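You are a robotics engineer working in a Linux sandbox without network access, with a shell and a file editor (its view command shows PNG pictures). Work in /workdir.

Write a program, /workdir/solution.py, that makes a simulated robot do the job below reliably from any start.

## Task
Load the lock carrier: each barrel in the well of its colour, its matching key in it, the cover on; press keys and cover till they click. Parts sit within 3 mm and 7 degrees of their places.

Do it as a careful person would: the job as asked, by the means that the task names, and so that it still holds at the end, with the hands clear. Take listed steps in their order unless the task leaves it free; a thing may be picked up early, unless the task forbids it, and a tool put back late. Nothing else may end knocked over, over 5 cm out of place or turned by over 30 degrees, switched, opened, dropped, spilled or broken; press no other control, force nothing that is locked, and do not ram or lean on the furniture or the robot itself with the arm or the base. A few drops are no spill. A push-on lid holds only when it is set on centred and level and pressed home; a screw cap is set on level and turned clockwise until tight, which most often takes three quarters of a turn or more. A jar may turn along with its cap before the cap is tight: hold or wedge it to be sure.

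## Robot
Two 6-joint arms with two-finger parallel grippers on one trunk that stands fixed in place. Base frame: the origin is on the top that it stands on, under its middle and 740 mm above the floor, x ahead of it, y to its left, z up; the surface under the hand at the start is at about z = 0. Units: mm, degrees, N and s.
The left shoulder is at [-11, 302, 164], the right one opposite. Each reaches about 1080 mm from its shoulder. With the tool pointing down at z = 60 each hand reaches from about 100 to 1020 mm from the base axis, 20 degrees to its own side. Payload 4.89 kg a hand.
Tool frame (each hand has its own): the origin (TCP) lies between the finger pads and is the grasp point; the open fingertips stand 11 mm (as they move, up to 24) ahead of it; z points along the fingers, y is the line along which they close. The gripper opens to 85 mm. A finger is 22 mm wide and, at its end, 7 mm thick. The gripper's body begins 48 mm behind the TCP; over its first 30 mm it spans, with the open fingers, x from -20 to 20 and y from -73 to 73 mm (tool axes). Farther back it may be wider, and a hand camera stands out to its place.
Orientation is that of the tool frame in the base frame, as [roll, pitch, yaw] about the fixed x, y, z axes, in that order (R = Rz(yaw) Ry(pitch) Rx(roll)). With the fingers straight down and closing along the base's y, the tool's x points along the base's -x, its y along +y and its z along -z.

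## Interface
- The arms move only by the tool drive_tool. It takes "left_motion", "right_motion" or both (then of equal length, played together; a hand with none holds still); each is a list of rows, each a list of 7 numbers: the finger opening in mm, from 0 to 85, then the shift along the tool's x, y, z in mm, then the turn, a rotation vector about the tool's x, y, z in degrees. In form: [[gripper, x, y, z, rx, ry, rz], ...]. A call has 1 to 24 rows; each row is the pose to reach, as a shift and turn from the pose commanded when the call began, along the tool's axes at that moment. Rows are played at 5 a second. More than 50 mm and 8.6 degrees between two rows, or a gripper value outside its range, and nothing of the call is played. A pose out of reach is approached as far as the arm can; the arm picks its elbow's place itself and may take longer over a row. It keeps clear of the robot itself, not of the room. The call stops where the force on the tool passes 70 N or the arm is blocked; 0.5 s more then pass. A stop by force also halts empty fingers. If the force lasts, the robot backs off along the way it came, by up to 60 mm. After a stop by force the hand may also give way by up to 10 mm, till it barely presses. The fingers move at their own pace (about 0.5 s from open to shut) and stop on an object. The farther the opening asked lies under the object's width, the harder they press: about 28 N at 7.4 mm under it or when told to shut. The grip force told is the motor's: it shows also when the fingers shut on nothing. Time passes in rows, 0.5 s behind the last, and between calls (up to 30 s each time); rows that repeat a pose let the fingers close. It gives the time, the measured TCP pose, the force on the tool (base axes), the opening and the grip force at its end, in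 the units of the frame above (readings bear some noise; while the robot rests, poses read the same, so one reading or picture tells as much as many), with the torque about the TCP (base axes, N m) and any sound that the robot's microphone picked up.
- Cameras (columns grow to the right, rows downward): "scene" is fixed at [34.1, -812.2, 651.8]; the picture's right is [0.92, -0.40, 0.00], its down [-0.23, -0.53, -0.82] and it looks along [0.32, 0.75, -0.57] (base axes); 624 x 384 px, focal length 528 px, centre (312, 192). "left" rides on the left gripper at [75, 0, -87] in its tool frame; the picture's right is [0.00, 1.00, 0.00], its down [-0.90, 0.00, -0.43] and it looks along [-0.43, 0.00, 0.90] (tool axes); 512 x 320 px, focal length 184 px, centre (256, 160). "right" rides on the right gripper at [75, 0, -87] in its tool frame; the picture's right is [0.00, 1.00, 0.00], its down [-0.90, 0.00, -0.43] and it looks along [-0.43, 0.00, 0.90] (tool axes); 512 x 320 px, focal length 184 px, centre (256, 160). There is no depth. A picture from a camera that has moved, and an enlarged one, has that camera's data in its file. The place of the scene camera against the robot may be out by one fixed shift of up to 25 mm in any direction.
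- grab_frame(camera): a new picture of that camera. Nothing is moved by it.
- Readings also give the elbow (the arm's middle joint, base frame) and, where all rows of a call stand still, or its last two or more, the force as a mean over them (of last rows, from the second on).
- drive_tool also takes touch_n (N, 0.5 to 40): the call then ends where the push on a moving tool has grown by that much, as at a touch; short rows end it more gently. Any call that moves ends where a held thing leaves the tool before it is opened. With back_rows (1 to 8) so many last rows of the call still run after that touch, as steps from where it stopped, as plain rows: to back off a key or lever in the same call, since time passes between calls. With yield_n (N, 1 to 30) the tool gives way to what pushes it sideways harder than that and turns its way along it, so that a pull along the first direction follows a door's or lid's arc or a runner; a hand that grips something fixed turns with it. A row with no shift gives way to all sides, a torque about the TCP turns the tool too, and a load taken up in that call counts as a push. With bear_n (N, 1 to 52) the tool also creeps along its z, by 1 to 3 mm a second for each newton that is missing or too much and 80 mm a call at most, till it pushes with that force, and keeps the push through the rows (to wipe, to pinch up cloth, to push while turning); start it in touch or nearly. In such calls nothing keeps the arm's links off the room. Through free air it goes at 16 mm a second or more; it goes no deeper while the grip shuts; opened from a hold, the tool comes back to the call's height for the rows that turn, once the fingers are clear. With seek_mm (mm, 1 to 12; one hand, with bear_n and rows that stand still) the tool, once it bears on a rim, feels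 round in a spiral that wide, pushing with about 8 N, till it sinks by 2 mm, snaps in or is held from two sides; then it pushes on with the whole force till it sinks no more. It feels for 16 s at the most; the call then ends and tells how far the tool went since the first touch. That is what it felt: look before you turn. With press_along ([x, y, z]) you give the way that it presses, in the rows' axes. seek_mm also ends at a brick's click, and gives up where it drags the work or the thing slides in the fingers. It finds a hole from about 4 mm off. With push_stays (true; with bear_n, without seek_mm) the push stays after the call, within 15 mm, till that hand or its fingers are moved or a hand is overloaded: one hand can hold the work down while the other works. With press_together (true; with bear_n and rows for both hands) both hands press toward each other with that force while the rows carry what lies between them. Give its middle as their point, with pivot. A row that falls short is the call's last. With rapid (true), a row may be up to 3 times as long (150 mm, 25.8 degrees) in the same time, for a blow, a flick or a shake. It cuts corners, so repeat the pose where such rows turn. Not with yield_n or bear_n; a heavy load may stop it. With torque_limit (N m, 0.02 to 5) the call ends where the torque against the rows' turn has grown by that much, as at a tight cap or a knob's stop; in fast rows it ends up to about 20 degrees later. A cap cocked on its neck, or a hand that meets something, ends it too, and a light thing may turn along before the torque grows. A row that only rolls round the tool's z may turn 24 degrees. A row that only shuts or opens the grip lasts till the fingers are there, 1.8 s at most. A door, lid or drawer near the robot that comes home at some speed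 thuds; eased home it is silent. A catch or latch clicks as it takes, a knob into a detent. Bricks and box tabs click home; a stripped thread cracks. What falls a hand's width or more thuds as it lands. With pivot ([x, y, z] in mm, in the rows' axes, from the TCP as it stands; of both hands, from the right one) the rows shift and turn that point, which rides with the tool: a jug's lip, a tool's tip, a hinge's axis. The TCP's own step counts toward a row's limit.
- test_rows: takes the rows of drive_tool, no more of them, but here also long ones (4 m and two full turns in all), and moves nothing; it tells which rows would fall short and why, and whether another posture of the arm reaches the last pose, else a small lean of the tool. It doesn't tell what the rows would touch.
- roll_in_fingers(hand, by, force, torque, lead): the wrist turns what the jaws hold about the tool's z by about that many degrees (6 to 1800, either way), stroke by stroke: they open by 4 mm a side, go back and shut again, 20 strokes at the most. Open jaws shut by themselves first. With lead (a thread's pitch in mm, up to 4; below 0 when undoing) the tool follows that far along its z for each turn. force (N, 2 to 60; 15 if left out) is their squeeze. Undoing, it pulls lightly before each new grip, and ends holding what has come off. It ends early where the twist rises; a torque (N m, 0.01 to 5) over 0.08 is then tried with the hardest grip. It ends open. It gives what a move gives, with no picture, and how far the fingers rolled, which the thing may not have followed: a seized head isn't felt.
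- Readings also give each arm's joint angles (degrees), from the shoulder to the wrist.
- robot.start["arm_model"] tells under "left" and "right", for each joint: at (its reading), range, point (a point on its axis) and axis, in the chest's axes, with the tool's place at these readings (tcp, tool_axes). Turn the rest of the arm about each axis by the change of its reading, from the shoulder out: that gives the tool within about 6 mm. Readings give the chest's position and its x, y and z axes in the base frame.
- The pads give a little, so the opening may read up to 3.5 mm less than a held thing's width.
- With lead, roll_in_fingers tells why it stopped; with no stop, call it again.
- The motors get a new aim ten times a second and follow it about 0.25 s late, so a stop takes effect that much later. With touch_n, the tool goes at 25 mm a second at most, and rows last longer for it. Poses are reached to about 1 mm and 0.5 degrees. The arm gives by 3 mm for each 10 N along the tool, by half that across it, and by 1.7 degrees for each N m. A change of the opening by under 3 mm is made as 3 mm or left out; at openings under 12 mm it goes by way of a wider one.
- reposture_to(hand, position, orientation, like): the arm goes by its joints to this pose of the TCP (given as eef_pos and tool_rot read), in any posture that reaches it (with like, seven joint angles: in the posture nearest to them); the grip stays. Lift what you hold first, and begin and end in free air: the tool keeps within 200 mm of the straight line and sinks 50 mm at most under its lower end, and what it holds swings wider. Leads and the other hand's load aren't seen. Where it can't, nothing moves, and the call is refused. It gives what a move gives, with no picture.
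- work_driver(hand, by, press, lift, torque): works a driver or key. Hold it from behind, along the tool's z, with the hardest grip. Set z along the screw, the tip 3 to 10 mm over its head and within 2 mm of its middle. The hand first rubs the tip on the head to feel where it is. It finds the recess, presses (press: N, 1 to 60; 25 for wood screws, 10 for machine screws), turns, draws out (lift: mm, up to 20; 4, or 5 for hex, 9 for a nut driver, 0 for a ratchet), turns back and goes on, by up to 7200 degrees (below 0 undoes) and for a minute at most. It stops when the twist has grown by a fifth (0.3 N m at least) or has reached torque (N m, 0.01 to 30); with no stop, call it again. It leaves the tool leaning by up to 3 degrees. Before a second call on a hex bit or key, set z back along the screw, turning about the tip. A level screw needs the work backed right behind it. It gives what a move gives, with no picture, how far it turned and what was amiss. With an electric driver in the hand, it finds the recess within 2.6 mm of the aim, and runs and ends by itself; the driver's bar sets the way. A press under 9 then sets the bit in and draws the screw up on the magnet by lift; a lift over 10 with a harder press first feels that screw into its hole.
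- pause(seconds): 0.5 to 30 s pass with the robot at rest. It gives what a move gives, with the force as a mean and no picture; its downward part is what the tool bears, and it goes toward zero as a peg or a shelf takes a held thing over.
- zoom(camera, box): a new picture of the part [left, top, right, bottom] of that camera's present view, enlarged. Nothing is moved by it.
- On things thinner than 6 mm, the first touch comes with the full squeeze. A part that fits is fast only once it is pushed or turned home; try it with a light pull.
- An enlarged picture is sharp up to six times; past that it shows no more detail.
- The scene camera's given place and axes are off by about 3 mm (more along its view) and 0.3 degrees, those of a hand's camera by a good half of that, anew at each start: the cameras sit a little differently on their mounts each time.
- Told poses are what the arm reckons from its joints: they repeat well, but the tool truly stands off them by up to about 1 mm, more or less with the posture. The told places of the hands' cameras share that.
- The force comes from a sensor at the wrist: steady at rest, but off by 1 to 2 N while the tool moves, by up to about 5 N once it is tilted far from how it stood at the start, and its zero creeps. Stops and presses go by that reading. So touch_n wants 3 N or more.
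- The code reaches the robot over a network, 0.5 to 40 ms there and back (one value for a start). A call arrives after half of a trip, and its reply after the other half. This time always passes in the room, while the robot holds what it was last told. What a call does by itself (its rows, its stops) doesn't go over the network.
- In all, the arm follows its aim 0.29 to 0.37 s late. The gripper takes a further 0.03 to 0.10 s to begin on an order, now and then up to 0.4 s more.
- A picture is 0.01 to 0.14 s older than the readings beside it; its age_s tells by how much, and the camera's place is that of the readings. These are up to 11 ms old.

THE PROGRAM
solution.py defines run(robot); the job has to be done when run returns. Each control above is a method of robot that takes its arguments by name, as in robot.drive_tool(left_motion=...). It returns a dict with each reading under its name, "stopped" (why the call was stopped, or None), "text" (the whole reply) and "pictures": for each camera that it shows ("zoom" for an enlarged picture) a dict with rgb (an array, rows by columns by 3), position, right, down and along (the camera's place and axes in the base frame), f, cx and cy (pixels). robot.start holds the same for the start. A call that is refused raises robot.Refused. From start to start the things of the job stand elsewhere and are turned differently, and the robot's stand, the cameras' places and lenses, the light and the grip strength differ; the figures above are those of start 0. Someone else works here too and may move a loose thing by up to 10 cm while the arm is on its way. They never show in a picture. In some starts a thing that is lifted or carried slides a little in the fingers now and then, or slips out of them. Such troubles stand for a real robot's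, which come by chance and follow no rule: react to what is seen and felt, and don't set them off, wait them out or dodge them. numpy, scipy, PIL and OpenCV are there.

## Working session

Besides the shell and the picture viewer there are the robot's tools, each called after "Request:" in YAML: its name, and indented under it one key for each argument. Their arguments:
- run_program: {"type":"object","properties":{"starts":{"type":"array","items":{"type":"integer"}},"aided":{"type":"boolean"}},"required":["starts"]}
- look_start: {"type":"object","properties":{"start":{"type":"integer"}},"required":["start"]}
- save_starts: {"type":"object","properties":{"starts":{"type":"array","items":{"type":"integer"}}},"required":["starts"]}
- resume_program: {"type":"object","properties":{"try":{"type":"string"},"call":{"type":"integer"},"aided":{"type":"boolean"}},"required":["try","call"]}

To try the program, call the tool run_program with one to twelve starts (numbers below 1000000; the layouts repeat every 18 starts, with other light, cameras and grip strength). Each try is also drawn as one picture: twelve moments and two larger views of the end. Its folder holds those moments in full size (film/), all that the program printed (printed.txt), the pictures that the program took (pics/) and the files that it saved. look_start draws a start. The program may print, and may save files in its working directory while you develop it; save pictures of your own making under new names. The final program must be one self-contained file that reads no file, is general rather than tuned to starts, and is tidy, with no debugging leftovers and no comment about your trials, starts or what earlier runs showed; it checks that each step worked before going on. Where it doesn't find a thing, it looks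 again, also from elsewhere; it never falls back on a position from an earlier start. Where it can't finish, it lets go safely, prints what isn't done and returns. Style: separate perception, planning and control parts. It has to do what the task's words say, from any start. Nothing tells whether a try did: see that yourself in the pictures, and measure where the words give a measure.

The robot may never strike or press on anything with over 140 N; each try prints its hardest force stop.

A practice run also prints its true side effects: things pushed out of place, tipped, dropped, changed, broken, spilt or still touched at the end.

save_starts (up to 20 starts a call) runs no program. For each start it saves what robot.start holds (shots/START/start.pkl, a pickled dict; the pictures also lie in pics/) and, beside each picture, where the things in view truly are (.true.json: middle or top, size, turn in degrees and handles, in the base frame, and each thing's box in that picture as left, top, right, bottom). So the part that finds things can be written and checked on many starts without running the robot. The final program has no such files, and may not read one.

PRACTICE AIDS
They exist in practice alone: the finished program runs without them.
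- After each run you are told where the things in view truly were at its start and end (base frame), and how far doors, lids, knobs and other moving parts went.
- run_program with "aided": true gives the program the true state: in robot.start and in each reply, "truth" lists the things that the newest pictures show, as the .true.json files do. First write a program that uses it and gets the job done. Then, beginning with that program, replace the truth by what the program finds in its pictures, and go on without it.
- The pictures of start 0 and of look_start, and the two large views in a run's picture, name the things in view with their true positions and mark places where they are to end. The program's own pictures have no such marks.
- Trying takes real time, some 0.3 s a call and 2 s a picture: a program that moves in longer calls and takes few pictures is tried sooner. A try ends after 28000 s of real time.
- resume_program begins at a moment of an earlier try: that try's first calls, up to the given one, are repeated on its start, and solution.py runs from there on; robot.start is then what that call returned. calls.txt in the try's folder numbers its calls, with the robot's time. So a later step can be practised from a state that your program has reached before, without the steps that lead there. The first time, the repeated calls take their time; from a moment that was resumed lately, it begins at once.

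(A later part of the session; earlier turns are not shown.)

View /tmp/m.png

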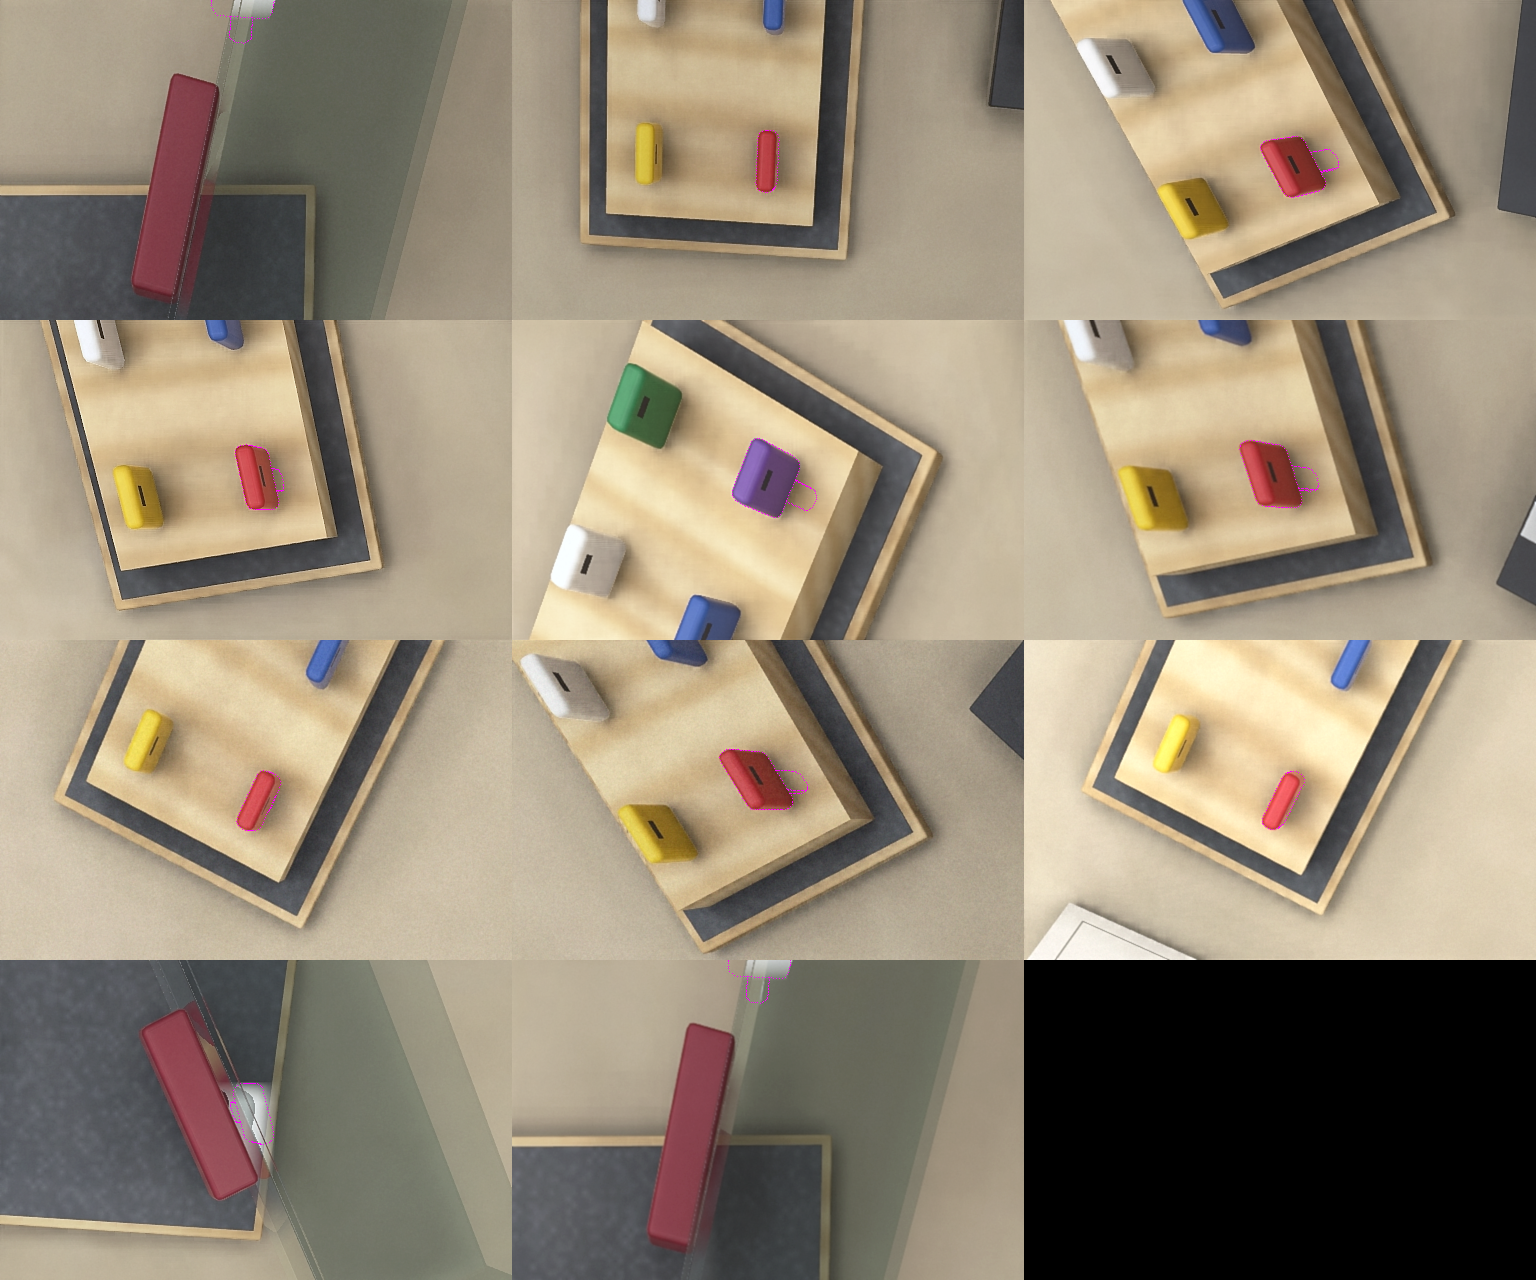

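```bash
cd /workdir && wc -l src/*.py && cat dev/build.sh && cat src/a_geometry.py src/b_shapes.py
```

```text
   117 src/a_geometry.py
   245 src/b_shapes.py
   364 src/c_vision.py
   352 src/d_things.py
   198 src/e_arm.py
   280 src/f_plan.py
   177 src/g_hand.py
   198 src/h_lookout.py
   300 src/i_job.py
  2231 total
cd /workdir; cat src/[a-z]_*.py > solution.py; for f in "$@"; do cat dev/$f.py >> solution.py; done; python -c "import solution" && wc -l solution.py
"""Load the lock carrier: barrels into their wells, keys into the barrels, the cover on top.

The file has five parts: geometry, the shapes of the things, perception, planning and control,
followed by the job that ties them together. Lengths are in mm, angles in degrees, forces in N.
A pose is a 4 x 4 matrix in the base frame unless its name says otherwise.
"""
import contextlib
import functools
import itertools
from collections import namedtuple

import cv2
import numpy as np
from scipy import ndimage
from scipy.optimize import least_squares
from scipy.spatial import ConvexHull
from scipy.spatial.transform import Rotation

# ======================================================================================
# Geometry
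# ======================================================================================

X, Y, Z = np.eye(3)


def frame(position=(0, 0, 0), rotation=np.eye(3)):
    pose = np.eye(4)
    pose[:3, :3], pose[:3, 3] = rotation, position
    return pose


def shift(x, y, z):
    return frame((x, y, z))


def spin(axis, degrees):
    return frame(rotation=Rotation.from_rotvec(np.radians(degrees) * np.asarray(axis)).as_matrix())


def nudge(step):
    """The pose of a shift followed by a rotation vector (six numbers)."""
    return frame(step[:3], Rotation.from_rotvec(np.radians(step[3:6])).as_matrix())


def inverse(pose):
    return frame(-pose[:3, :3].T @ pose[:3, 3], pose[:3, :3].T)


def offset(start, end):
    """The six numbers for which start @ nudge(numbers) is end."""
    relative = inverse(start) @ end
    return np.r_[relative[:3, 3], np.degrees(Rotation.from_matrix(relative[:3, :3]).as_rotvec())]


def apart(first, second):
    """The distance and the angle between two poses."""
    step = offset(first, second)
    return np.linalg.norm(step[:3]), np.linalg.norm(step[3:])


def is_near(first, second, distance, angle):
    return np.all(np.array(apart(first, second)) <= (distance, angle))


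def carry(pose, points):
    """Points taken from a frame into its parent; a stack of poses gives a stack of points."""
    if pose.ndim == 2:
        return np.asarray(points) @ pose[:3, :3].T + pose[:3, 3]
    return np.asarray(points) @ pose[:, :3, :3].transpose(0, 2, 1) + pose[:, None, :3, 3]


def raised(pose, height):
    return shift(0, 0, height) @ pose


def unit(vectors):
    return vectors / np.maximum(np.linalg.norm(vectors, axis=-1, keepdims=True), 1e-9)


def dot(first, second):
    return (first * second).sum(-1)


def ramp(values, low, high):
    return np.clip((values - low) / (high - low), 0, 1)


def heading(vector):
    return np.degrees(np.arctan2(vector[1], vector[0]))


def lean(poses):
    """The angle between the z axis of a pose and the upward vertical."""
    return np.degrees(np.arccos(np.clip(poses[..., 2, 2], -1, 1)))


def on_floor(pose):
    """The level pose at z = 0 with the same place and heading."""
    return shift(*pose[:2, 3], 0) @ spin(Z, heading(pose[:3, 0]))


def between(start, end, stride, turn):
    """Poses on the straight way from start (left out) to end, no more than a stride and a turn apart."""
    step, (distance, angle) = offset(start, end), apart(start, end)
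    count = int(max(distance / stride, angle / turn)) + 1
    return [start @ nudge(step * k / count) for k in range(1, count + 1)]


def spread_out(places, headings):
    """A level pose for every place and heading."""
    poses = np.tile(np.array([spin(Z, angle) for angle in headings]), (len(places), 1, 1))
    poses[:, :3, 3] = np.repeat(places, len(headings), axis=0)
    return poses


def grid(*axes):
    return np.array(list(itertools.product(*axes)), float)


# ======================================================================================
# Shapes
# ======================================================================================

COLOURS = ("red", "blue", "green", "yellow", "purple", "white")

BARREL_HEIGHT, SLEEVE_FOOT, KEYWAY_Y = 41.0, 25.0, 8.0
BARREL_ROLL = np.degrees(np.arccos(3.5 / 19.5))
KEY_HEAD, KEY_BLADE = 24.0, 20.0
PLATE_TOP, CARRIER_TOP, LABEL_Y = 16.0, 34.0, 21.0
WELL_X = np.arange(-90.0, 91.0, 36.0)
COVER_TOP, HANDLE_TOP = 75.0, 93.0
BOARD_TOP, KEY_SHOULDER, LEAFLET_TOP = 9.0, 30.0, 265.0


class Solid:
    """A convex body."""

    def __init__(self, corners, paint=None):
        self.corners, self.paint = np.asarray(corners, float), paint
        self.hull = ConvexHull(self.corners)
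        self.planes = np.unique(self.hull.equations.round(5), axis=0)
        self.low, self.high = self.corners.min(0), self.corners.max(0)

    def moved(self, pose):
        return Solid(carry(pose, self.corners), self.paint)

    def distance(self, points):
        """A lower bound of the distance to the body; negative inside."""
        return (points @ self.planes[:, :3].T + self.planes[:, 3]).max(-1)

    def top(self, points, margin=0.0):
        """The height of the body, grown sideways by the margin, over or under points; 0 beside it."""
        upward = np.where(np.abs(self.planes[:, 2]) < 1e-4, 1e-6, self.planes[:, 2])
        grown = self.planes[:, 3] - margin * np.hypot(*self.planes[:, :2].T)
        limits = -(points[..., :2] @ self.planes[:, :2].T + grown) / upward
        highest, lowest = limits[..., upward > 0].min(-1), limits[..., upward < 0].max(-1)
        return np.where(highest > lowest, highest, 0.0)

    def hides(self, points, eye, margin=0.0):
        """Which points lie behind the body, grown by the margin, as seen from the eye."""
        at_eye = self.planes[:, :3] @ eye + self.planes[:, 3] - margin
        slope = (points - eye) @ self.planes[:, :3].T
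        with np.errstate(divide="ignore", invalid="ignore"):
            crossing = -at_eye / slope
        enters = np.where(slope < 0, crossing, 0).max(-1)
        leaves = np.where(slope >= 0, crossing, 1).min(-1)
        return np.maximum(enters, 0) < np.minimum(leaves, 1)

    def surface(self, spacing):
        """Evenly spread points of the surface, their normals and the area that each stands for."""
        triangles = self.corners[self.hull.simplices]
        sides = triangles[:, 1:] - triangles[:, :1]
        areas = np.linalg.norm(np.cross(sides[:, 0], sides[:, 1]), axis=1) / 2
        count = int(areas.sum() / spacing ** 2) + 1
        index = np.arange(count) + 0.5
        chosen = np.searchsorted(np.cumsum(areas), index * areas.sum() / count)
        weights = np.outer(index, (0.7548777, 0.5698403)) % 1
        weights = np.where(weights.sum(1, keepdims=True) > 1, 1 - weights, weights)
        points = triangles[chosen, 0] + np.einsum("ij,ijk->ik", weights, sides[chosen])
        return points, self.hull.equations[chosen, :3], np.full(count, areas.sum() / count)

    def edges(self):
        """Each edge as its two ends and the normals of the faces that meet in it."""
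        normals = self.hull.equations[:, :3]
        for face, (corners, neighbours) in enumerate(zip(self.hull.simplices, self.hull.neighbors)):
            for k, other in enumerate(neighbours):
                if other > face and normals[face] @ normals[other] < 0.9999:
                    yield (*self.corners[np.delete(corners, k)], normals[face], normals[other])


def box(xs, ys, zs, paint=None):
    return Solid(grid(xs, ys, zs), paint)


def rounded_box(xs, ys, zs, radius, paint):
    ball = unit(grid(*[(-1, -0.4, 0, 0.4, 1)] * 3))
    ball = ball[np.abs(ball).sum(1) > 0.5]
    middles = grid(*[(low + radius, high - radius) for low, high in (xs, ys, zs)])
    return Solid(np.unique((middles[:, None] + radius * ball).reshape(-1, 3).round(4), axis=0), paint)


def ring(radius, y, sides=32):
    angles = np.arange(sides) * 2 * np.pi / sides
    return np.c_[radius * np.cos(angles), y + radius * np.sin(angles)]


def rectangle(x, y, width, length):
    return np.array([x, y]) + np.array([(-1, -1), (1, -1), (1, 1), (-1, 1)]) * (width / 2, length / 2)


def at_height(outline, z):
    return np.c_[outline, np.full(len(outline), z)]


def prism(outline, low, high, paint=None):
    return Solid(np.r_[at_height(outline, low), at_height(outline, high)], paint)


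def skin(solids, spacing):
    """Points all over some solids."""
    return np.concatenate([np.r_[solid.corners, solid.surface(spacing)[0]] for solid in solids])


class Shape:
    """A thing made of convex solids, with flat marks (outline, height, paint) on its upper faces.

    It is kept as painted points of its surface, which serve to find it in a picture, as points
    along its edges, which serve to measure it, and as plain blocks, which the hands keep clear of.
    """

    def __init__(self, solids, marks=(), spacing=2.0, edge_spacing=1.0, outlined=None):
        self.solids = solids
        self.corners = np.concatenate([solid.corners for solid in solids])
        self.middle = (self.corners.min(0) + self.corners.max(0)) / 2
        self.spacing = spacing
        self.opaque = [solid for solid in solids if solid.paint != "glass"]
        self.blocks = [solid if len(solid.planes) <= 6 else box(*zip(solid.low, solid.high)) for solid in solids]
        self.skin = skin(self.blocks, 3 * spacing)
        self._sample_surface(marks, spacing)
        self._sample_edges(solids if outlined is None else outlined, marks, edge_spacing)
        self.probes = np.r_[self.corners[(grid(*[(-1, 0, 1)] * 3) @ self.corners.T).argmax(1)], self.points[:100]]

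    def _buried(self, points, paint=None):
        return np.any([solid.distance(points) < -0.01 for solid in self.solids if paint in (None, solid.paint)], axis=0)

    def _sample_surface(self, marks, spacing):
        samples = [solid.surface(spacing * (1 if solid in self.opaque else 4)) for solid in self.solids]
        points, normals, areas = (np.concatenate(part) for part in zip(*samples))
        paints = np.repeat([solid.paint for solid in self.solids], [len(s[0]) for s in samples]).astype(object)
        for outline, z, paint in marks:
            paints[prism(outline, z - 0.1, z + 0.1).distance(points) < 0] = paint
        bare = ~self._buried(points + 0.3 * normals)
        order = np.random.default_rng(0).permutation(np.flatnonzero(bare))
        self.points, self.normals, self.areas, self.paints = (a[order] for a in (points, normals, areas, paints))

    def _sample_edges(self, solids, marks, spacing):
        edges = [(*edge, edge[2] @ edge[3] < 0.6, solid.paint) for solid in solids for edge in solid.edges()]
        for outline, z, _ in marks:
            corners = at_height(outline, z)
            edges += [(a, b, Z, Z, True, None) for a, b in zip(corners, np.roll(corners, 1, axis=0))]
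        rows = [np.zeros((0, 13))]
        for a, b, first, second, sharp, paint in edges:
            count = max(1, round(np.linalg.norm(b - a) / spacing))
            points = a + np.outer((np.arange(count) + 0.5) / count, b - a)
            lost = self._buried(points + 0.15 * unit(first + second))
            if paint and sharp:
                lost |= self._buried(points + 0.15 * (first - second), paint)
                lost |= self._buried(points + 0.15 * (second - first), paint)
            rows.append(np.c_[points, np.tile(np.r_[unit(b - a), first, second, sharp], (count, 1))][~lost])
        rows = np.concatenate(rows)
        self.edge_points, self.edge_tangents = rows[:, :3], rows[:, 3:6]
        self.edge_normals, self.edge_sharp = rows[:, 6:12].reshape(-1, 2, 3), rows[:, 12] > 0

    def visible_edges(self, eye):
        """The edge points that show from an eye in the shape's frame: creases and the outline."""
        facing = np.einsum("ijk,ik->ij", self.edge_normals, eye - self.edge_points) > 0
        shown = np.flatnonzero(np.where(self.edge_sharp, facing.any(1), facing[:, 0] != facing[:, 1]))
        for solid in self.opaque:
            shown = shown[~solid.hides(self.edge_points[shown], eye, -0.05)]
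        return shown

    def resting(self, rotation):
        """The shape turned like this, with its middle over the origin and its foot at z = 0."""
        middle = carry(rotation, self.middle)
        return shift(-middle[0], -middle[1], -carry(rotation, self.corners)[:, 2].min()) @ rotation


def barrel_shape():
    """Origin in the middle of the foot, the round end with the keyway toward +y."""
    def profile(less):
        return ring(8.5 - less, KEYWAY_Y), np.r_[ring(5 - less / 2, -11.5 + less / 2, 16), rectangle(0, 0, 10 - less, 8)]
    solids = [prism(outline, 0, SLEEVE_FOOT, "brass") for outline in profile(0)]
    solids += [prism(outline, SLEEVE_FOOT, BARREL_HEIGHT, "own") for outline in profile(0.2)]
    marks = [(ring(6.6, KEYWAY_Y), BARREL_HEIGHT, "brass"), (rectangle(0, KEYWAY_Y, 5.65, 11.1), BARREL_HEIGHT, "hole")]
    return Shape(solids, marks, spacing=1.8)


def key_shape():
    """Origin at the shoulder, the blade toward -z, the flat sides facing along x."""
    blade = np.r_[grid((-1.25, 1.25), (-4, 4), (0, 3 - KEY_BLADE)), grid((-1.25, 1.25), (-1.8, 1.8), [-KEY_BLADE])]
    return Shape([rounded_box((-3.5, 3.5), (-11, 11), (0, KEY_HEAD), 3.0, "own"), Solid(blade, "steel")], spacing=1.4)


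def well_labels(x):
    """The outlines and heights of the coloured labels beside a well."""
    return [(rectangle(x, y, 26.1, 5.6), CARRIER_TOP) for y in (-LABEL_Y, LABEL_Y)] + [(rectangle(x, -36, 26.1, 14.5), PLATE_TOP)]


def carrier_shape():
    """Origin in the middle of the foot, the wells in a row along x, their wide ends toward +y."""
    plate = box((-124.6, 124.6), (-44.8, 44.8), (0, PLATE_TOP), "dark")
    block = box((-113, 113), (-24, 24), (PLATE_TOP, CARRIER_TOP), "dark")
    marks = [(*label, "label") for x in WELL_X for label in well_labels(x)]
    return Shape([plate, block], marks, spacing=3.0, edge_spacing=2.5, outlined=[])


def cover_shape():
    """Origin in the middle of the open rim. Only the handle is opaque."""
    handle = rounded_box((-35, 35), (-7, 7), (COVER_TOP, HANDLE_TOP), 3.0, "own")
    shell = box((-117, 117), (-28, 28), (0, COVER_TOP), "glass")
    return Shape([handle, shell], spacing=2.5, edge_spacing=1.5, outlined=[handle])


def board_shape():
    """The barrels' board, with its dark mat. Origin in the middle of the foot."""
    mat = (rectangle(0, 0, 180, 240), BOARD_TOP, "dark")
    return Shape([box((-95, 95), (-125, 125), (0, BOARD_TOP), "wood")], [mat], spacing=6.0, edge_spacing=4.0, outlined=[])


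def leaflet_sheet(height):
    """The leaflet on its stand, up to a height. Origin in the middle of its front foot, leaning back toward +x."""
    back = height * np.tan(np.radians(30))
    return Solid(np.r_[grid((0, 35), (-210, 210), [0]), grid((back, back + 35), (-210, 210), [height])], "print")


BARREL, KEY, CARRIER, COVER = barrel_shape(), key_shape(), carrier_shape(), cover_shape()
BOARD = board_shape()
LEAFLET = Shape([leaflet_sheet(LEAFLET_TOP)], spacing=10.0, outlined=[])
LEAFLET_FOOT = Shape([leaflet_sheet(35), box((-30, 30), (-260, 260), (-1, 0), "table")], spacing=5.0, outlined=[])
KEY_SOCKET = Shape([box((-22.5, 22.5), (-28.5, 28.5), (-KEY_SHOULDER, 0), "wood"),
                    box((-33, 33), (-39, 39), (-KEY_SHOULDER, BOARD_TOP - KEY_SHOULDER), "wood")], spacing=8.0, outlined=[])


def fingertip(opening):
    """How far the fingertips stand ahead of the TCP."""
    return np.sqrt(57.0 ** 2 - (opening / 2 - 5.5) ** 2) - 32.4


def finger_solids(opening):
    """The fingers and their links in the tool frame."""
    tip, half = fingertip(opening), opening / 2
    pad = grid((-11, 11), (half, half + 7.5), (tip - 38, tip))
    back = grid((-7.5, 7.5), (half + 7, half + 13), (tip - 38, tip - 5))
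    link = np.r_[grid((-14, 14), (half + 1, half + 20), [tip - 37]), grid((-17, 17), [half + 32], [tip - 47]),
                 grid((-20, 20), (8, 69), [-80])]
    return [Solid(corners * (1, side, 1)) for corners in (pad, back, link) for side in (1, -1)]


PALM = box((-20, 20), (-42, 42), (-98, -47))
HAND_BODY = [PALM, prism(ring(38, 0, 12), -215, -96), box((-56, -28), (-18, 18), (-124, -80)),
             box((-14, 14), (-14, 14), (-14, 14)).moved(shift(81, 0, -99) @ spin(Y, -25.5)),
             Solid(np.r_[grid([36], (-7, 7), (-127, -112)), grid([72], (-7, 7), (-112, -97))])]
```

```bash
cd /workdir && cat src/c_vision.py
```

```text
# ======================================================================================
# Perception: pictures
# ======================================================================================

PICTURE_SIZE = np.array([512, 320])
TABLE_TINT = np.exp([0.15, 0.0, -0.30])

# Hue (middle, half width) and saturation (rising from, to, falling from, to) in log-chroma.
PAINTS = {"red": (3, 22, 1.1, 1.7, 8, 9), "maroon": (11, 22, 0.6, 0.95, 1.65, 2.0),
          "purple": (64, 24, 0.5, 0.9, 8, 9), "blue": (119, 22, 0.45, 0.8, 8, 9),
          "green": (211, 35, 0.5, 0.9, 8, 9), "yellow": (277, 20, 1.15, 1.75, 8, 9),
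          "brass": (283, 26, 0.45, 0.85, 1.4, 2.2), "table": (297, 30, 0.16, 0.24, 0.43, 0.52),
          "slate": (90, 22, 0.2, 0.32, 0.8, 1.1), "olive": (243, 18, 0.55, 0.85, 1.4, 1.8)}
# What upright faces look like in the warm light that the table throws back, and how much that counts.
WARMED = {"white": ("table", 0.5), "blue": ("slate", 0.85), "green": ("olive", 0.85)}


def linear_light(rgb):
    return (np.asarray(rgb, np.float32) / 255) ** 2.2


def log_chroma(light):
    logs = np.log(cv2.GaussianBlur(light, (0, 0), 0.8) + 0.002)
    return logs[..., 0] - logs[..., 1], logs[..., 2] - logs[..., 1], logs.max(-1)


def camera_pose(picture):
    axes = np.array([picture["right"], picture["down"], picture["along"]], float).T
    return frame(picture["position"], Rotation.from_matrix(axes).as_matrix())


class Eye:
    """A hand's camera: its told mount, the error of that mount and its colour cast."""

    def __init__(self, picture, tool):
        self.mount = inverse(tool) @ camera_pose(picture)
        self.focal = picture["f"]
        self.error = np.zeros(6)
        self.calibrated = False
        self.cast = np.ones(3, np.float32)

    def balance(self, picture):
        """Take the colour cast from a wide picture in which the table is the largest beige thing."""
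        red, blue, level = log_chroma(linear_light(picture["rgb"]))
        beige = (level > -2.2) & (level < -0.03) & (abs(red - 0.18) < 0.3) & (abs(blue + 0.42) < 0.3)
        if beige.mean() < 0.05:
            return
        counts, reds, blues = np.histogram2d(red[beige], blue[beige], 30)
        row, column = np.unravel_index(ndimage.gaussian_filter(counts, 1).argmax(), counts.shape)
        beige &= (abs(red - reds[row]) < 0.06) & (abs(blue - blues[column]) < 0.06)
        self.cast = (np.exp([np.median(red[beige]), 0, np.median(blue[beige])]) / TABLE_TINT).astype(np.float32)


class View:
    """One picture of a hand's camera."""

    def __init__(self, eye, picture, opening):
        self.eye = eye
        self.told = camera_pose(picture)
        self.tool = self.told @ inverse(eye.mount)
        self.focal, self.centre = picture["f"], np.array([picture["cx"], picture["cy"]])
        self.light = linear_light(picture["rgb"]) / eye.cast
        self.size = np.array(self.light.shape[1::-1])
        self.hand = finger_solids(opening) + [PALM]
        red, blue, self.level = log_chroma(self.light)
        self.greenness = cv2.GaussianBlur(-red - 0.52 * blue, (0, 0), 1.0)
        self.glaring = np.asarray(picture["rgb"]).min(-1) > 244
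        self.hue, self.saturation = np.degrees(np.arctan2(blue, red)), np.hypot(red, blue)
        self.free = ~self.covered([carry(self.tool, solid.corners) for solid in self.hand], 1 if eye.calibrated else 4)
        self._maps, self.ignored = {}, {}
        table = self.free & (self._tinted("table") > 0.5) & (self.level > -2.5)
        self.level -= np.median(self.level[table]) if table.mean() > 0.03 else np.percentile(self.level, 99) - 0.3

    @property
    def pose(self):
        return self.told @ nudge(self.eye.error)

    @property
    def position(self):
        return self.pose[:3, 3]

    def project(self, points, pose=None):
        local = carry(inverse(self.pose if pose is None else pose), points)
        return self.centre + self.focal * local[..., :2] / np.maximum(local[..., 2:], 1.0)

    def meet(self, pixels, height):
        """Where the rays of these pixels meet a level plane."""
        pose, slopes = self.pose, (np.asarray(pixels, float) - self.centre) / self.focal
        rays = slopes @ pose[:3, :2].T + pose[:3, 2]
        return pose[:3, 3] + rays * ((height - pose[2, 3]) / np.minimum(rays[..., 2], -0.02))[..., None]

    def scale(self, point):
        """Pixels per mm at a point."""
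        return self.focal / max(carry(inverse(self.pose), point)[2], 20.0)

    def covered(self, bodies, border):
        """The pixels that convex bodies (their corners) cover, with a border of some pixels."""
        mask = np.zeros(self.light.shape[:2], np.uint8)
        for corners in bodies:
            outline = cv2.convexHull(np.clip(self.project(corners), -9999, 9999).astype(np.int32))
            cv2.fillConvexPoly(mask, outline, 1)
            cv2.polylines(mask, [outline], True, 1, int(2 * border) + 1)
        return mask > 0

    def blank(self, paint, bodies):
        """From now on, take no notice of a paint where these bodies (their corners) are."""
        if bodies:
            self.ignored[paint] = self.covered(bodies, 2.0 * self.scale(bodies[0][0]) + 1)
            kept = self.paint(paint) * ~self.ignored[paint]
            self._maps = {key: likeness for key, likeness in self._maps.items() if key[0] != paint} | {(paint, 0): kept}

    def _tinted(self, paint):
        hue, width, *steps = PAINTS[paint]
        away = np.abs((self.hue - hue + 180) % 360 - 180)
        return (ramp(away, width * 1.3, width * 0.7) * ramp(self.saturation, *steps[:2])
                * ramp(self.saturation, steps[3], steps[2]))

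    def _likeness(self, paint):
        grey = ramp(self.saturation, 0.26, 0.15)
        if paint == "white":
            return np.maximum(grey * ramp(self.level, -1.1, -0.5), self.glaring)
        if paint == "glass":
            return ramp(self.greenness, 0.05, 0.11) * ramp(self.greenness, 0.5, 0.35)
        if paint == "wood":
            return 1 - self.paint("dark")
        if paint == "print":
            return ramp(self.saturation, 0.26, 0.15) * ramp(self.level, -1.5, -1.0) * 0.5 + 0.5 * (1 - self.paint("table"))
        if paint == "steel":
            return grey * ramp(self.level, -1.9, -1.3)
        if paint == "dark":
            return ramp(self.saturation, 0.7, 0.4) * ramp(self.level, -0.9, -1.4)
        if paint == "hole":
            return np.maximum(ramp(self.level, -0.6, -1.3), 0.6 * self.paint("brass"))
        if paint == "label":
            return np.max([self.paint(colour) for colour in COLOURS], axis=0)
        if paint == "brass":
            return np.maximum(self._tinted(paint), 0.45 * ramp(self.level, -1.4, -2.0) * ramp(self.saturation, 1.0, 0.7))
        lit = ramp(self.level, -1.2, -0.8) if paint == "table" else ramp(self.level, -4.2, -3.4)
        return self._tinted(paint) * lit

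    def paint(self, paint, blur=0):
        """How much each pixel looks like a paint, from 0 to 1."""
        if (paint, blur) not in self._maps:
            self._maps[paint, blur] = (cv2.GaussianBlur(self.paint(paint), (0, 0), blur) if blur
                                       else self._likeness(paint).astype(np.float32))
        return self._maps[paint, blur]

    def lookup(self, points):
        """The rows and columns of points, and which of them are in the picture and beside the hand."""
        pixels = np.floor(self.project(points))
        inside = ((pixels >= 0) & (pixels < self.size)).all(-1)
        columns, rows = np.moveaxis(np.clip(pixels, 0, self.size - 1).astype(int), -1, 0)
        return rows, columns, inside & self.free[rows, columns]

    def hidden(self, points, others, grown=0.6):
        """Which points lie behind the hand or behind the other things (shape and pose)."""
        behind = np.zeros(len(points), bool)
        bodies = [(self.hand, self.tool, 0.3)]
        bodies += [(shape.opaque, pose, grown) for shape, pose in others]
        for solids, pose, margin in bodies:
            local, eye = carry(inverse(pose), points), carry(inverse(pose), self.position)
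            for solid in solids:
                behind |= solid.hides(local, eye, margin)
        return behind

    def blobs(self, paint, height, least, most):
        """The middles (pixels) of the patches of a paint whose area, at that height, is in range."""
        mask = ((self.paint(paint) > 0.5) & self.free).astype(np.uint8)
        _, _, stats, middles = cv2.connectedComponentsWithStats(mask)
        found = []
        for pixels, middle in zip(stats[1:, cv2.CC_STAT_AREA], middles[1:] + 0.5):
            place = self.meet(middle, height)
            if pixels >= 5 and on_table(place) and least < pixels / self.scale(place) ** 2 < most:
                found.append((pixels, middle))
        return [middle for _, middle in sorted(found, key=lambda item: -item[0])[:25]]


def on_table(point):
    """Whether a point is in the stretch of table that the hands work on."""
    return 0 < point[0] < 640 and abs(point[1]) < 560


# ======================================================================================
# Perception: matching shapes by their paints
# ======================================================================================

PAINT_WEIGHTS = {"own": 1.0, "brass": 0.6, "hole": 1.5, "steel": 0.1, "dark": 0.3, "label": 1.5,
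                 "glass": 0.08, "wood": 0.3, "print": 1.0, "table": 1.0}


def paint_areas(view, shape, colour, poses, count=None):
    """For each paint and pose: the area that should show in the view, and the part that does."""
    points, normals = carry(poses, shape.points[:count]), shape.normals[:count] @ poses[:, :3, :3].transpose(0, 2, 1)
    rows, columns, seen = view.lookup(points)
    shown = shape.areas[:count] * seen * np.maximum(dot(normals, unit(view.position - points)), 0)
    shown *= len(shape.points) / points.shape[1]
    blur = round(0.25 * shape.spacing * view.scale(points[0, 0]))
    areas = {}
    for paint in set(shape.paints[:count]):
        part, name = shape.paints[:count] == paint, colour if paint == "own" else paint
        pixels = rows[:, part], columns[:, part]
        heeded = shown[:, part] * ~view.ignored[name][pixels] if name in view.ignored else shown[:, part]
        likeness = view.paint(name, blur)[pixels]
        if name in WARMED:
            tint, weight = WARMED[name]
            likeness = np.maximum(likeness, weight * (normals[:, part, 2] < 0.5) * view.paint(tint, blur)[pixels])
        areas[paint] = heeded.sum(1), (heeded * likeness).sum(1)
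    return areas


def paint_score(view, shape, colour, poses, count=None):
    """For each pose: the area that bears the right paint less the area that doesn't."""
    return np.concatenate([sum(PAINT_WEIGHTS[paint] * (right - 0.42 * shown) for paint, (shown, right)
                               in paint_areas(view, shape, colour, poses[k:k + 300], count).items())
                           for k in range(0, len(poses), 300)])


def paint_share(view, shape, paint, pose):
    """The area of a paint that should show, and the share of it that does."""
    shown, right = paint_areas(view, shape, "white", pose[None])[paint]
    return shown[0], right[0] / max(shown[0], 1e-6)


def own_areas(view, shape, colour, pose):
    """The area of a thing's own colour: as it should show, as it does, and as there is round about."""
    shown, right = paint_areas(view, shape, colour, pose[None])["own"]
    corners = carry(pose, np.concatenate([solid.corners for solid in shape.solids if solid.paint == "own"]))
    scale = view.scale(corners.mean(0))
    return shown[0], right[0], view.paint(colour)[view.covered([corners], 5 * scale) & view.free].sum() / scale ** 2


def improve(view, shape, colour, pose, spread, pivot=None, rounds=7, count=700):
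    """The best pose near the given one. The spread is along and about the axes of a pivot frame."""
    random = np.random.default_rng(1)
    pivot = frame(carry(pose, shape.middle)) if pivot is None else pivot
    mean, spread = np.zeros(6), np.asarray(spread, float)
    for _ in range(rounds):
        steps = mean + spread * random.standard_normal((90, 6))
        steps[0] = mean
        moves = np.tile(np.eye(4), (len(steps), 1, 1))
        moves[:, :3, :3], moves[:, :3, 3] = Rotation.from_rotvec(np.radians(steps[:, 3:])).as_matrix(), steps[:, :3]
        best = steps[np.argsort(-paint_score(view, shape, colour, pivot @ moves @ inverse(pivot) @ pose, count))[:12]]
        mean, spread = best[:6].mean(0), 0.3 * spread + 0.8 * best.std(0)
    return pivot @ nudge(mean) @ inverse(pivot) @ pose


def guesses_at(view, pixel, anchor, rests, step):
    """Every resting pose and heading that puts the anchor point of a shape on the ray of a pixel."""
    turns = spread_out(np.zeros((1, 3)), np.arange(0, 360, step))
    poses = (turns[None] @ np.array(rests)[:, None]).reshape(-1, 4, 4)
    anchors = carry(poses, [anchor])[:, 0]
    poses[:, :3, 3] += view.meet(np.tile(pixel, (len(poses), 1)), anchors[:, 2]) - anchors
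    return poses


def best_guesses(view, shape, colour, guesses, keep, spread=(3, 3, 0, 0, 0, 9), count=450):
    """The most promising of many poses, each improved on the table's plane, the best first."""
    chosen = []
    for index in np.argsort(-paint_score(view, shape, colour, guesses, count))[:40 * keep]:
        gaps = [apart(guesses[index], other) for other in chosen]
        if len(chosen) < keep and all(distance > 8 or angle > 35 for distance, angle in gaps):
            chosen.append(guesses[index])
    improved = np.array([improve(view, shape, colour, pose, spread, rounds=6, count=count) for pose in chosen])
    return improved[np.argsort(-paint_score(view, shape, colour, improved))]


# ======================================================================================
# Perception: measuring shapes by their edges
# ======================================================================================

READINGS_PER_VIEW, EDGE_ERROR = 16, 0.2


class Trace:
    """Where the edges of a shape lie in a view, searched within a reach (mm) of a guess."""

    def __init__(self, view, shape, pose, reach, others=()):
        self.view = view
        shown = shape.visible_edges(carry(inverse(pose), view.position))
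        world = carry(pose, shape.edge_points[shown])
        pixels = view.project(world)
        along = view.project(world + 0.1 * shape.edge_tangents[shown] @ pose[:3, :3].T) - pixels
        self.scale = view.scale(carry(pose, shape.middle))
        keep = ((pixels > 4) & (pixels < view.size - 4)).all(1) & ~view.hidden(world, others)
        keep &= np.linalg.norm(along, axis=1) > 0.02 * self.scale
        self.points, pixels, along = shape.edge_points[shown][keep], pixels[keep], unit(along[keep])
        self.normals = along[:, ::-1] * (1, -1)
        self.reach = max(reach * self.scale, 1.6)
        offsets, self.weights = self._search(pixels, along) if keep.any() else (np.zeros(0), np.zeros(0))
        self.pixels = pixels + offsets[:, None] * self.normals

    def _search(self, pixels, along):
        steps = np.arange(-np.ceil(self.reach) - 4, np.ceil(self.reach) + 4.1, 0.5)
        lines = pixels[:, None] + steps[:, None] * self.normals[:, None] - 0.5
        profile = np.mean([cv2.remap(self.view.light, (lines + side * along[:, None]).astype(np.float32), None,
                                     cv2.INTER_CUBIC, borderMode=cv2.BORDER_REPLICATE) for side in (-1, 0, 1)], axis=0)
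        slope = np.linalg.norm(ndimage.gaussian_filter1d(profile, 1.8, axis=1, order=1), axis=2)
        brightness = np.linalg.norm(ndimage.gaussian_filter1d(profile, 4, axis=1), axis=2)
        contrast = slope / (brightness + 0.03)
        peak = (slope > np.roll(slope, 1, 1)) & (slope >= np.roll(slope, -1, 1)) & (np.abs(steps) <= self.reach)
        merit = peak * np.sqrt(contrast) * np.exp(-0.7 * (steps / self.reach) ** 2)
        rows, best = np.arange(len(pixels)), merit.argmax(1).clip(1, len(steps) - 2)
        before, at, after = (slope[rows, best + k] for k in (-1, 0, 1))
        fine = np.clip(0.25 * (before - after) / np.minimum(before - 2 * at + after, -1e-9), -0.5, 0.5)
        return steps[best] + fine, peak[rows, best] * ramp(contrast[rows, best], 0.008, 0.04)

    def misses(self, pose, camera=None):
        return ((self.view.project(carry(pose, self.points), camera) - self.pixels) * self.normals).sum(1)

    def residuals(self, pose):
        """Robust misses in units of their likely error. A whole view counts as a few independent readings."""
        width = max(self.reach / 4, 0.5)
        misses = self.misses(pose) / width
        worth = self.weights * READINGS_PER_VIEW / max(self.weights.sum(), 60)
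        return np.sign(misses) * np.sqrt(np.log1p(misses ** 2) * worth) * width / max(EDGE_ERROR * self.scale, 0.35)

    def support(self, pose):
        """The share of the edge points that have an edge of the picture on them."""
        close = np.abs(self.misses(pose)) < max(0.8, 0.2 * self.scale)
        return float(np.sum(close & (self.weights > 0.2)) / max(len(close), 20))


def measure(view, shape, pose, spread, pivot=None, expected=None, reaches=(2.2, 1.3, 0.8, 0.5), others=()):
    """The pose that fits the edges best, and their support.

    The spread tells how far the pose is likely to be from the expected one, along and about
    the axes of a pivot frame.
    """
    expected = pose if expected is None else expected
    pivot = frame(carry(expected, shape.middle)) if pivot is None else pivot
    rest = inverse(pivot) @ expected
    step = offset(pivot, pose @ inverse(rest))
    for reach in reaches:
        trace = Trace(view, shape, pivot @ nudge(step) @ rest, reach, others)

        def residuals(trial):
            return np.r_[trace.residuals(pivot @ nudge(trial - 100) @ rest), (trial - 100) / spread]

        step = least_squares(residuals, step + 100, method="lm", diff_step=1e-6, xtol=1e-5, max_nfev=90).x - 100
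    pose = pivot @ nudge(step) @ rest
    return pose, trace.support(pose)


def calibrate(views, carrier, others):
    """The error of a camera's mount and the carrier's pose that make views of it agree, and their mismatch (mm)."""
    poses = [measure(view, CARRIER, improve(view, CARRIER, None, carrier, (2, 2, 0, 0, 0, 0.7), count=2500),
                     (9, 9, 9, 2, 2, 3), reaches=(2.5, 1.3, 0.7), others=others)[0] for view in views]
    traces = [Trace(view, CARRIER, pose, 0.7, others) for view, pose in zip(views, poses)]
    weights = [0.3 * trace.weights * (np.abs(trace.misses(pose)) < 1) for trace, pose in zip(traces, poses)]
    carrier = on_floor(carrier)

    def misses(trial):
        return [trace.misses(carrier @ nudge(trial[6:]), trace.view.told @ nudge(trial[:6])) for trace in traces]

    def residuals(trial):
        likely = (2, 2, 2, 0.25, 0.25, 0.25, 9, 9, 0.7, 0.1, 0.1, 5)
        return np.concatenate([miss * weight for miss, weight in zip(misses(trial), weights)] + [trial / likely])

    solution = least_squares(residuals, np.zeros(12), method="lm").x
    mismatch = max(np.median(np.abs(miss)) / trace.scale if len(miss) > 40 else np.inf
                   for miss, trace in zip(misses(solution), traces))
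    return solution[:6], carrier @ nudge(solution[6:]), mismatch
```

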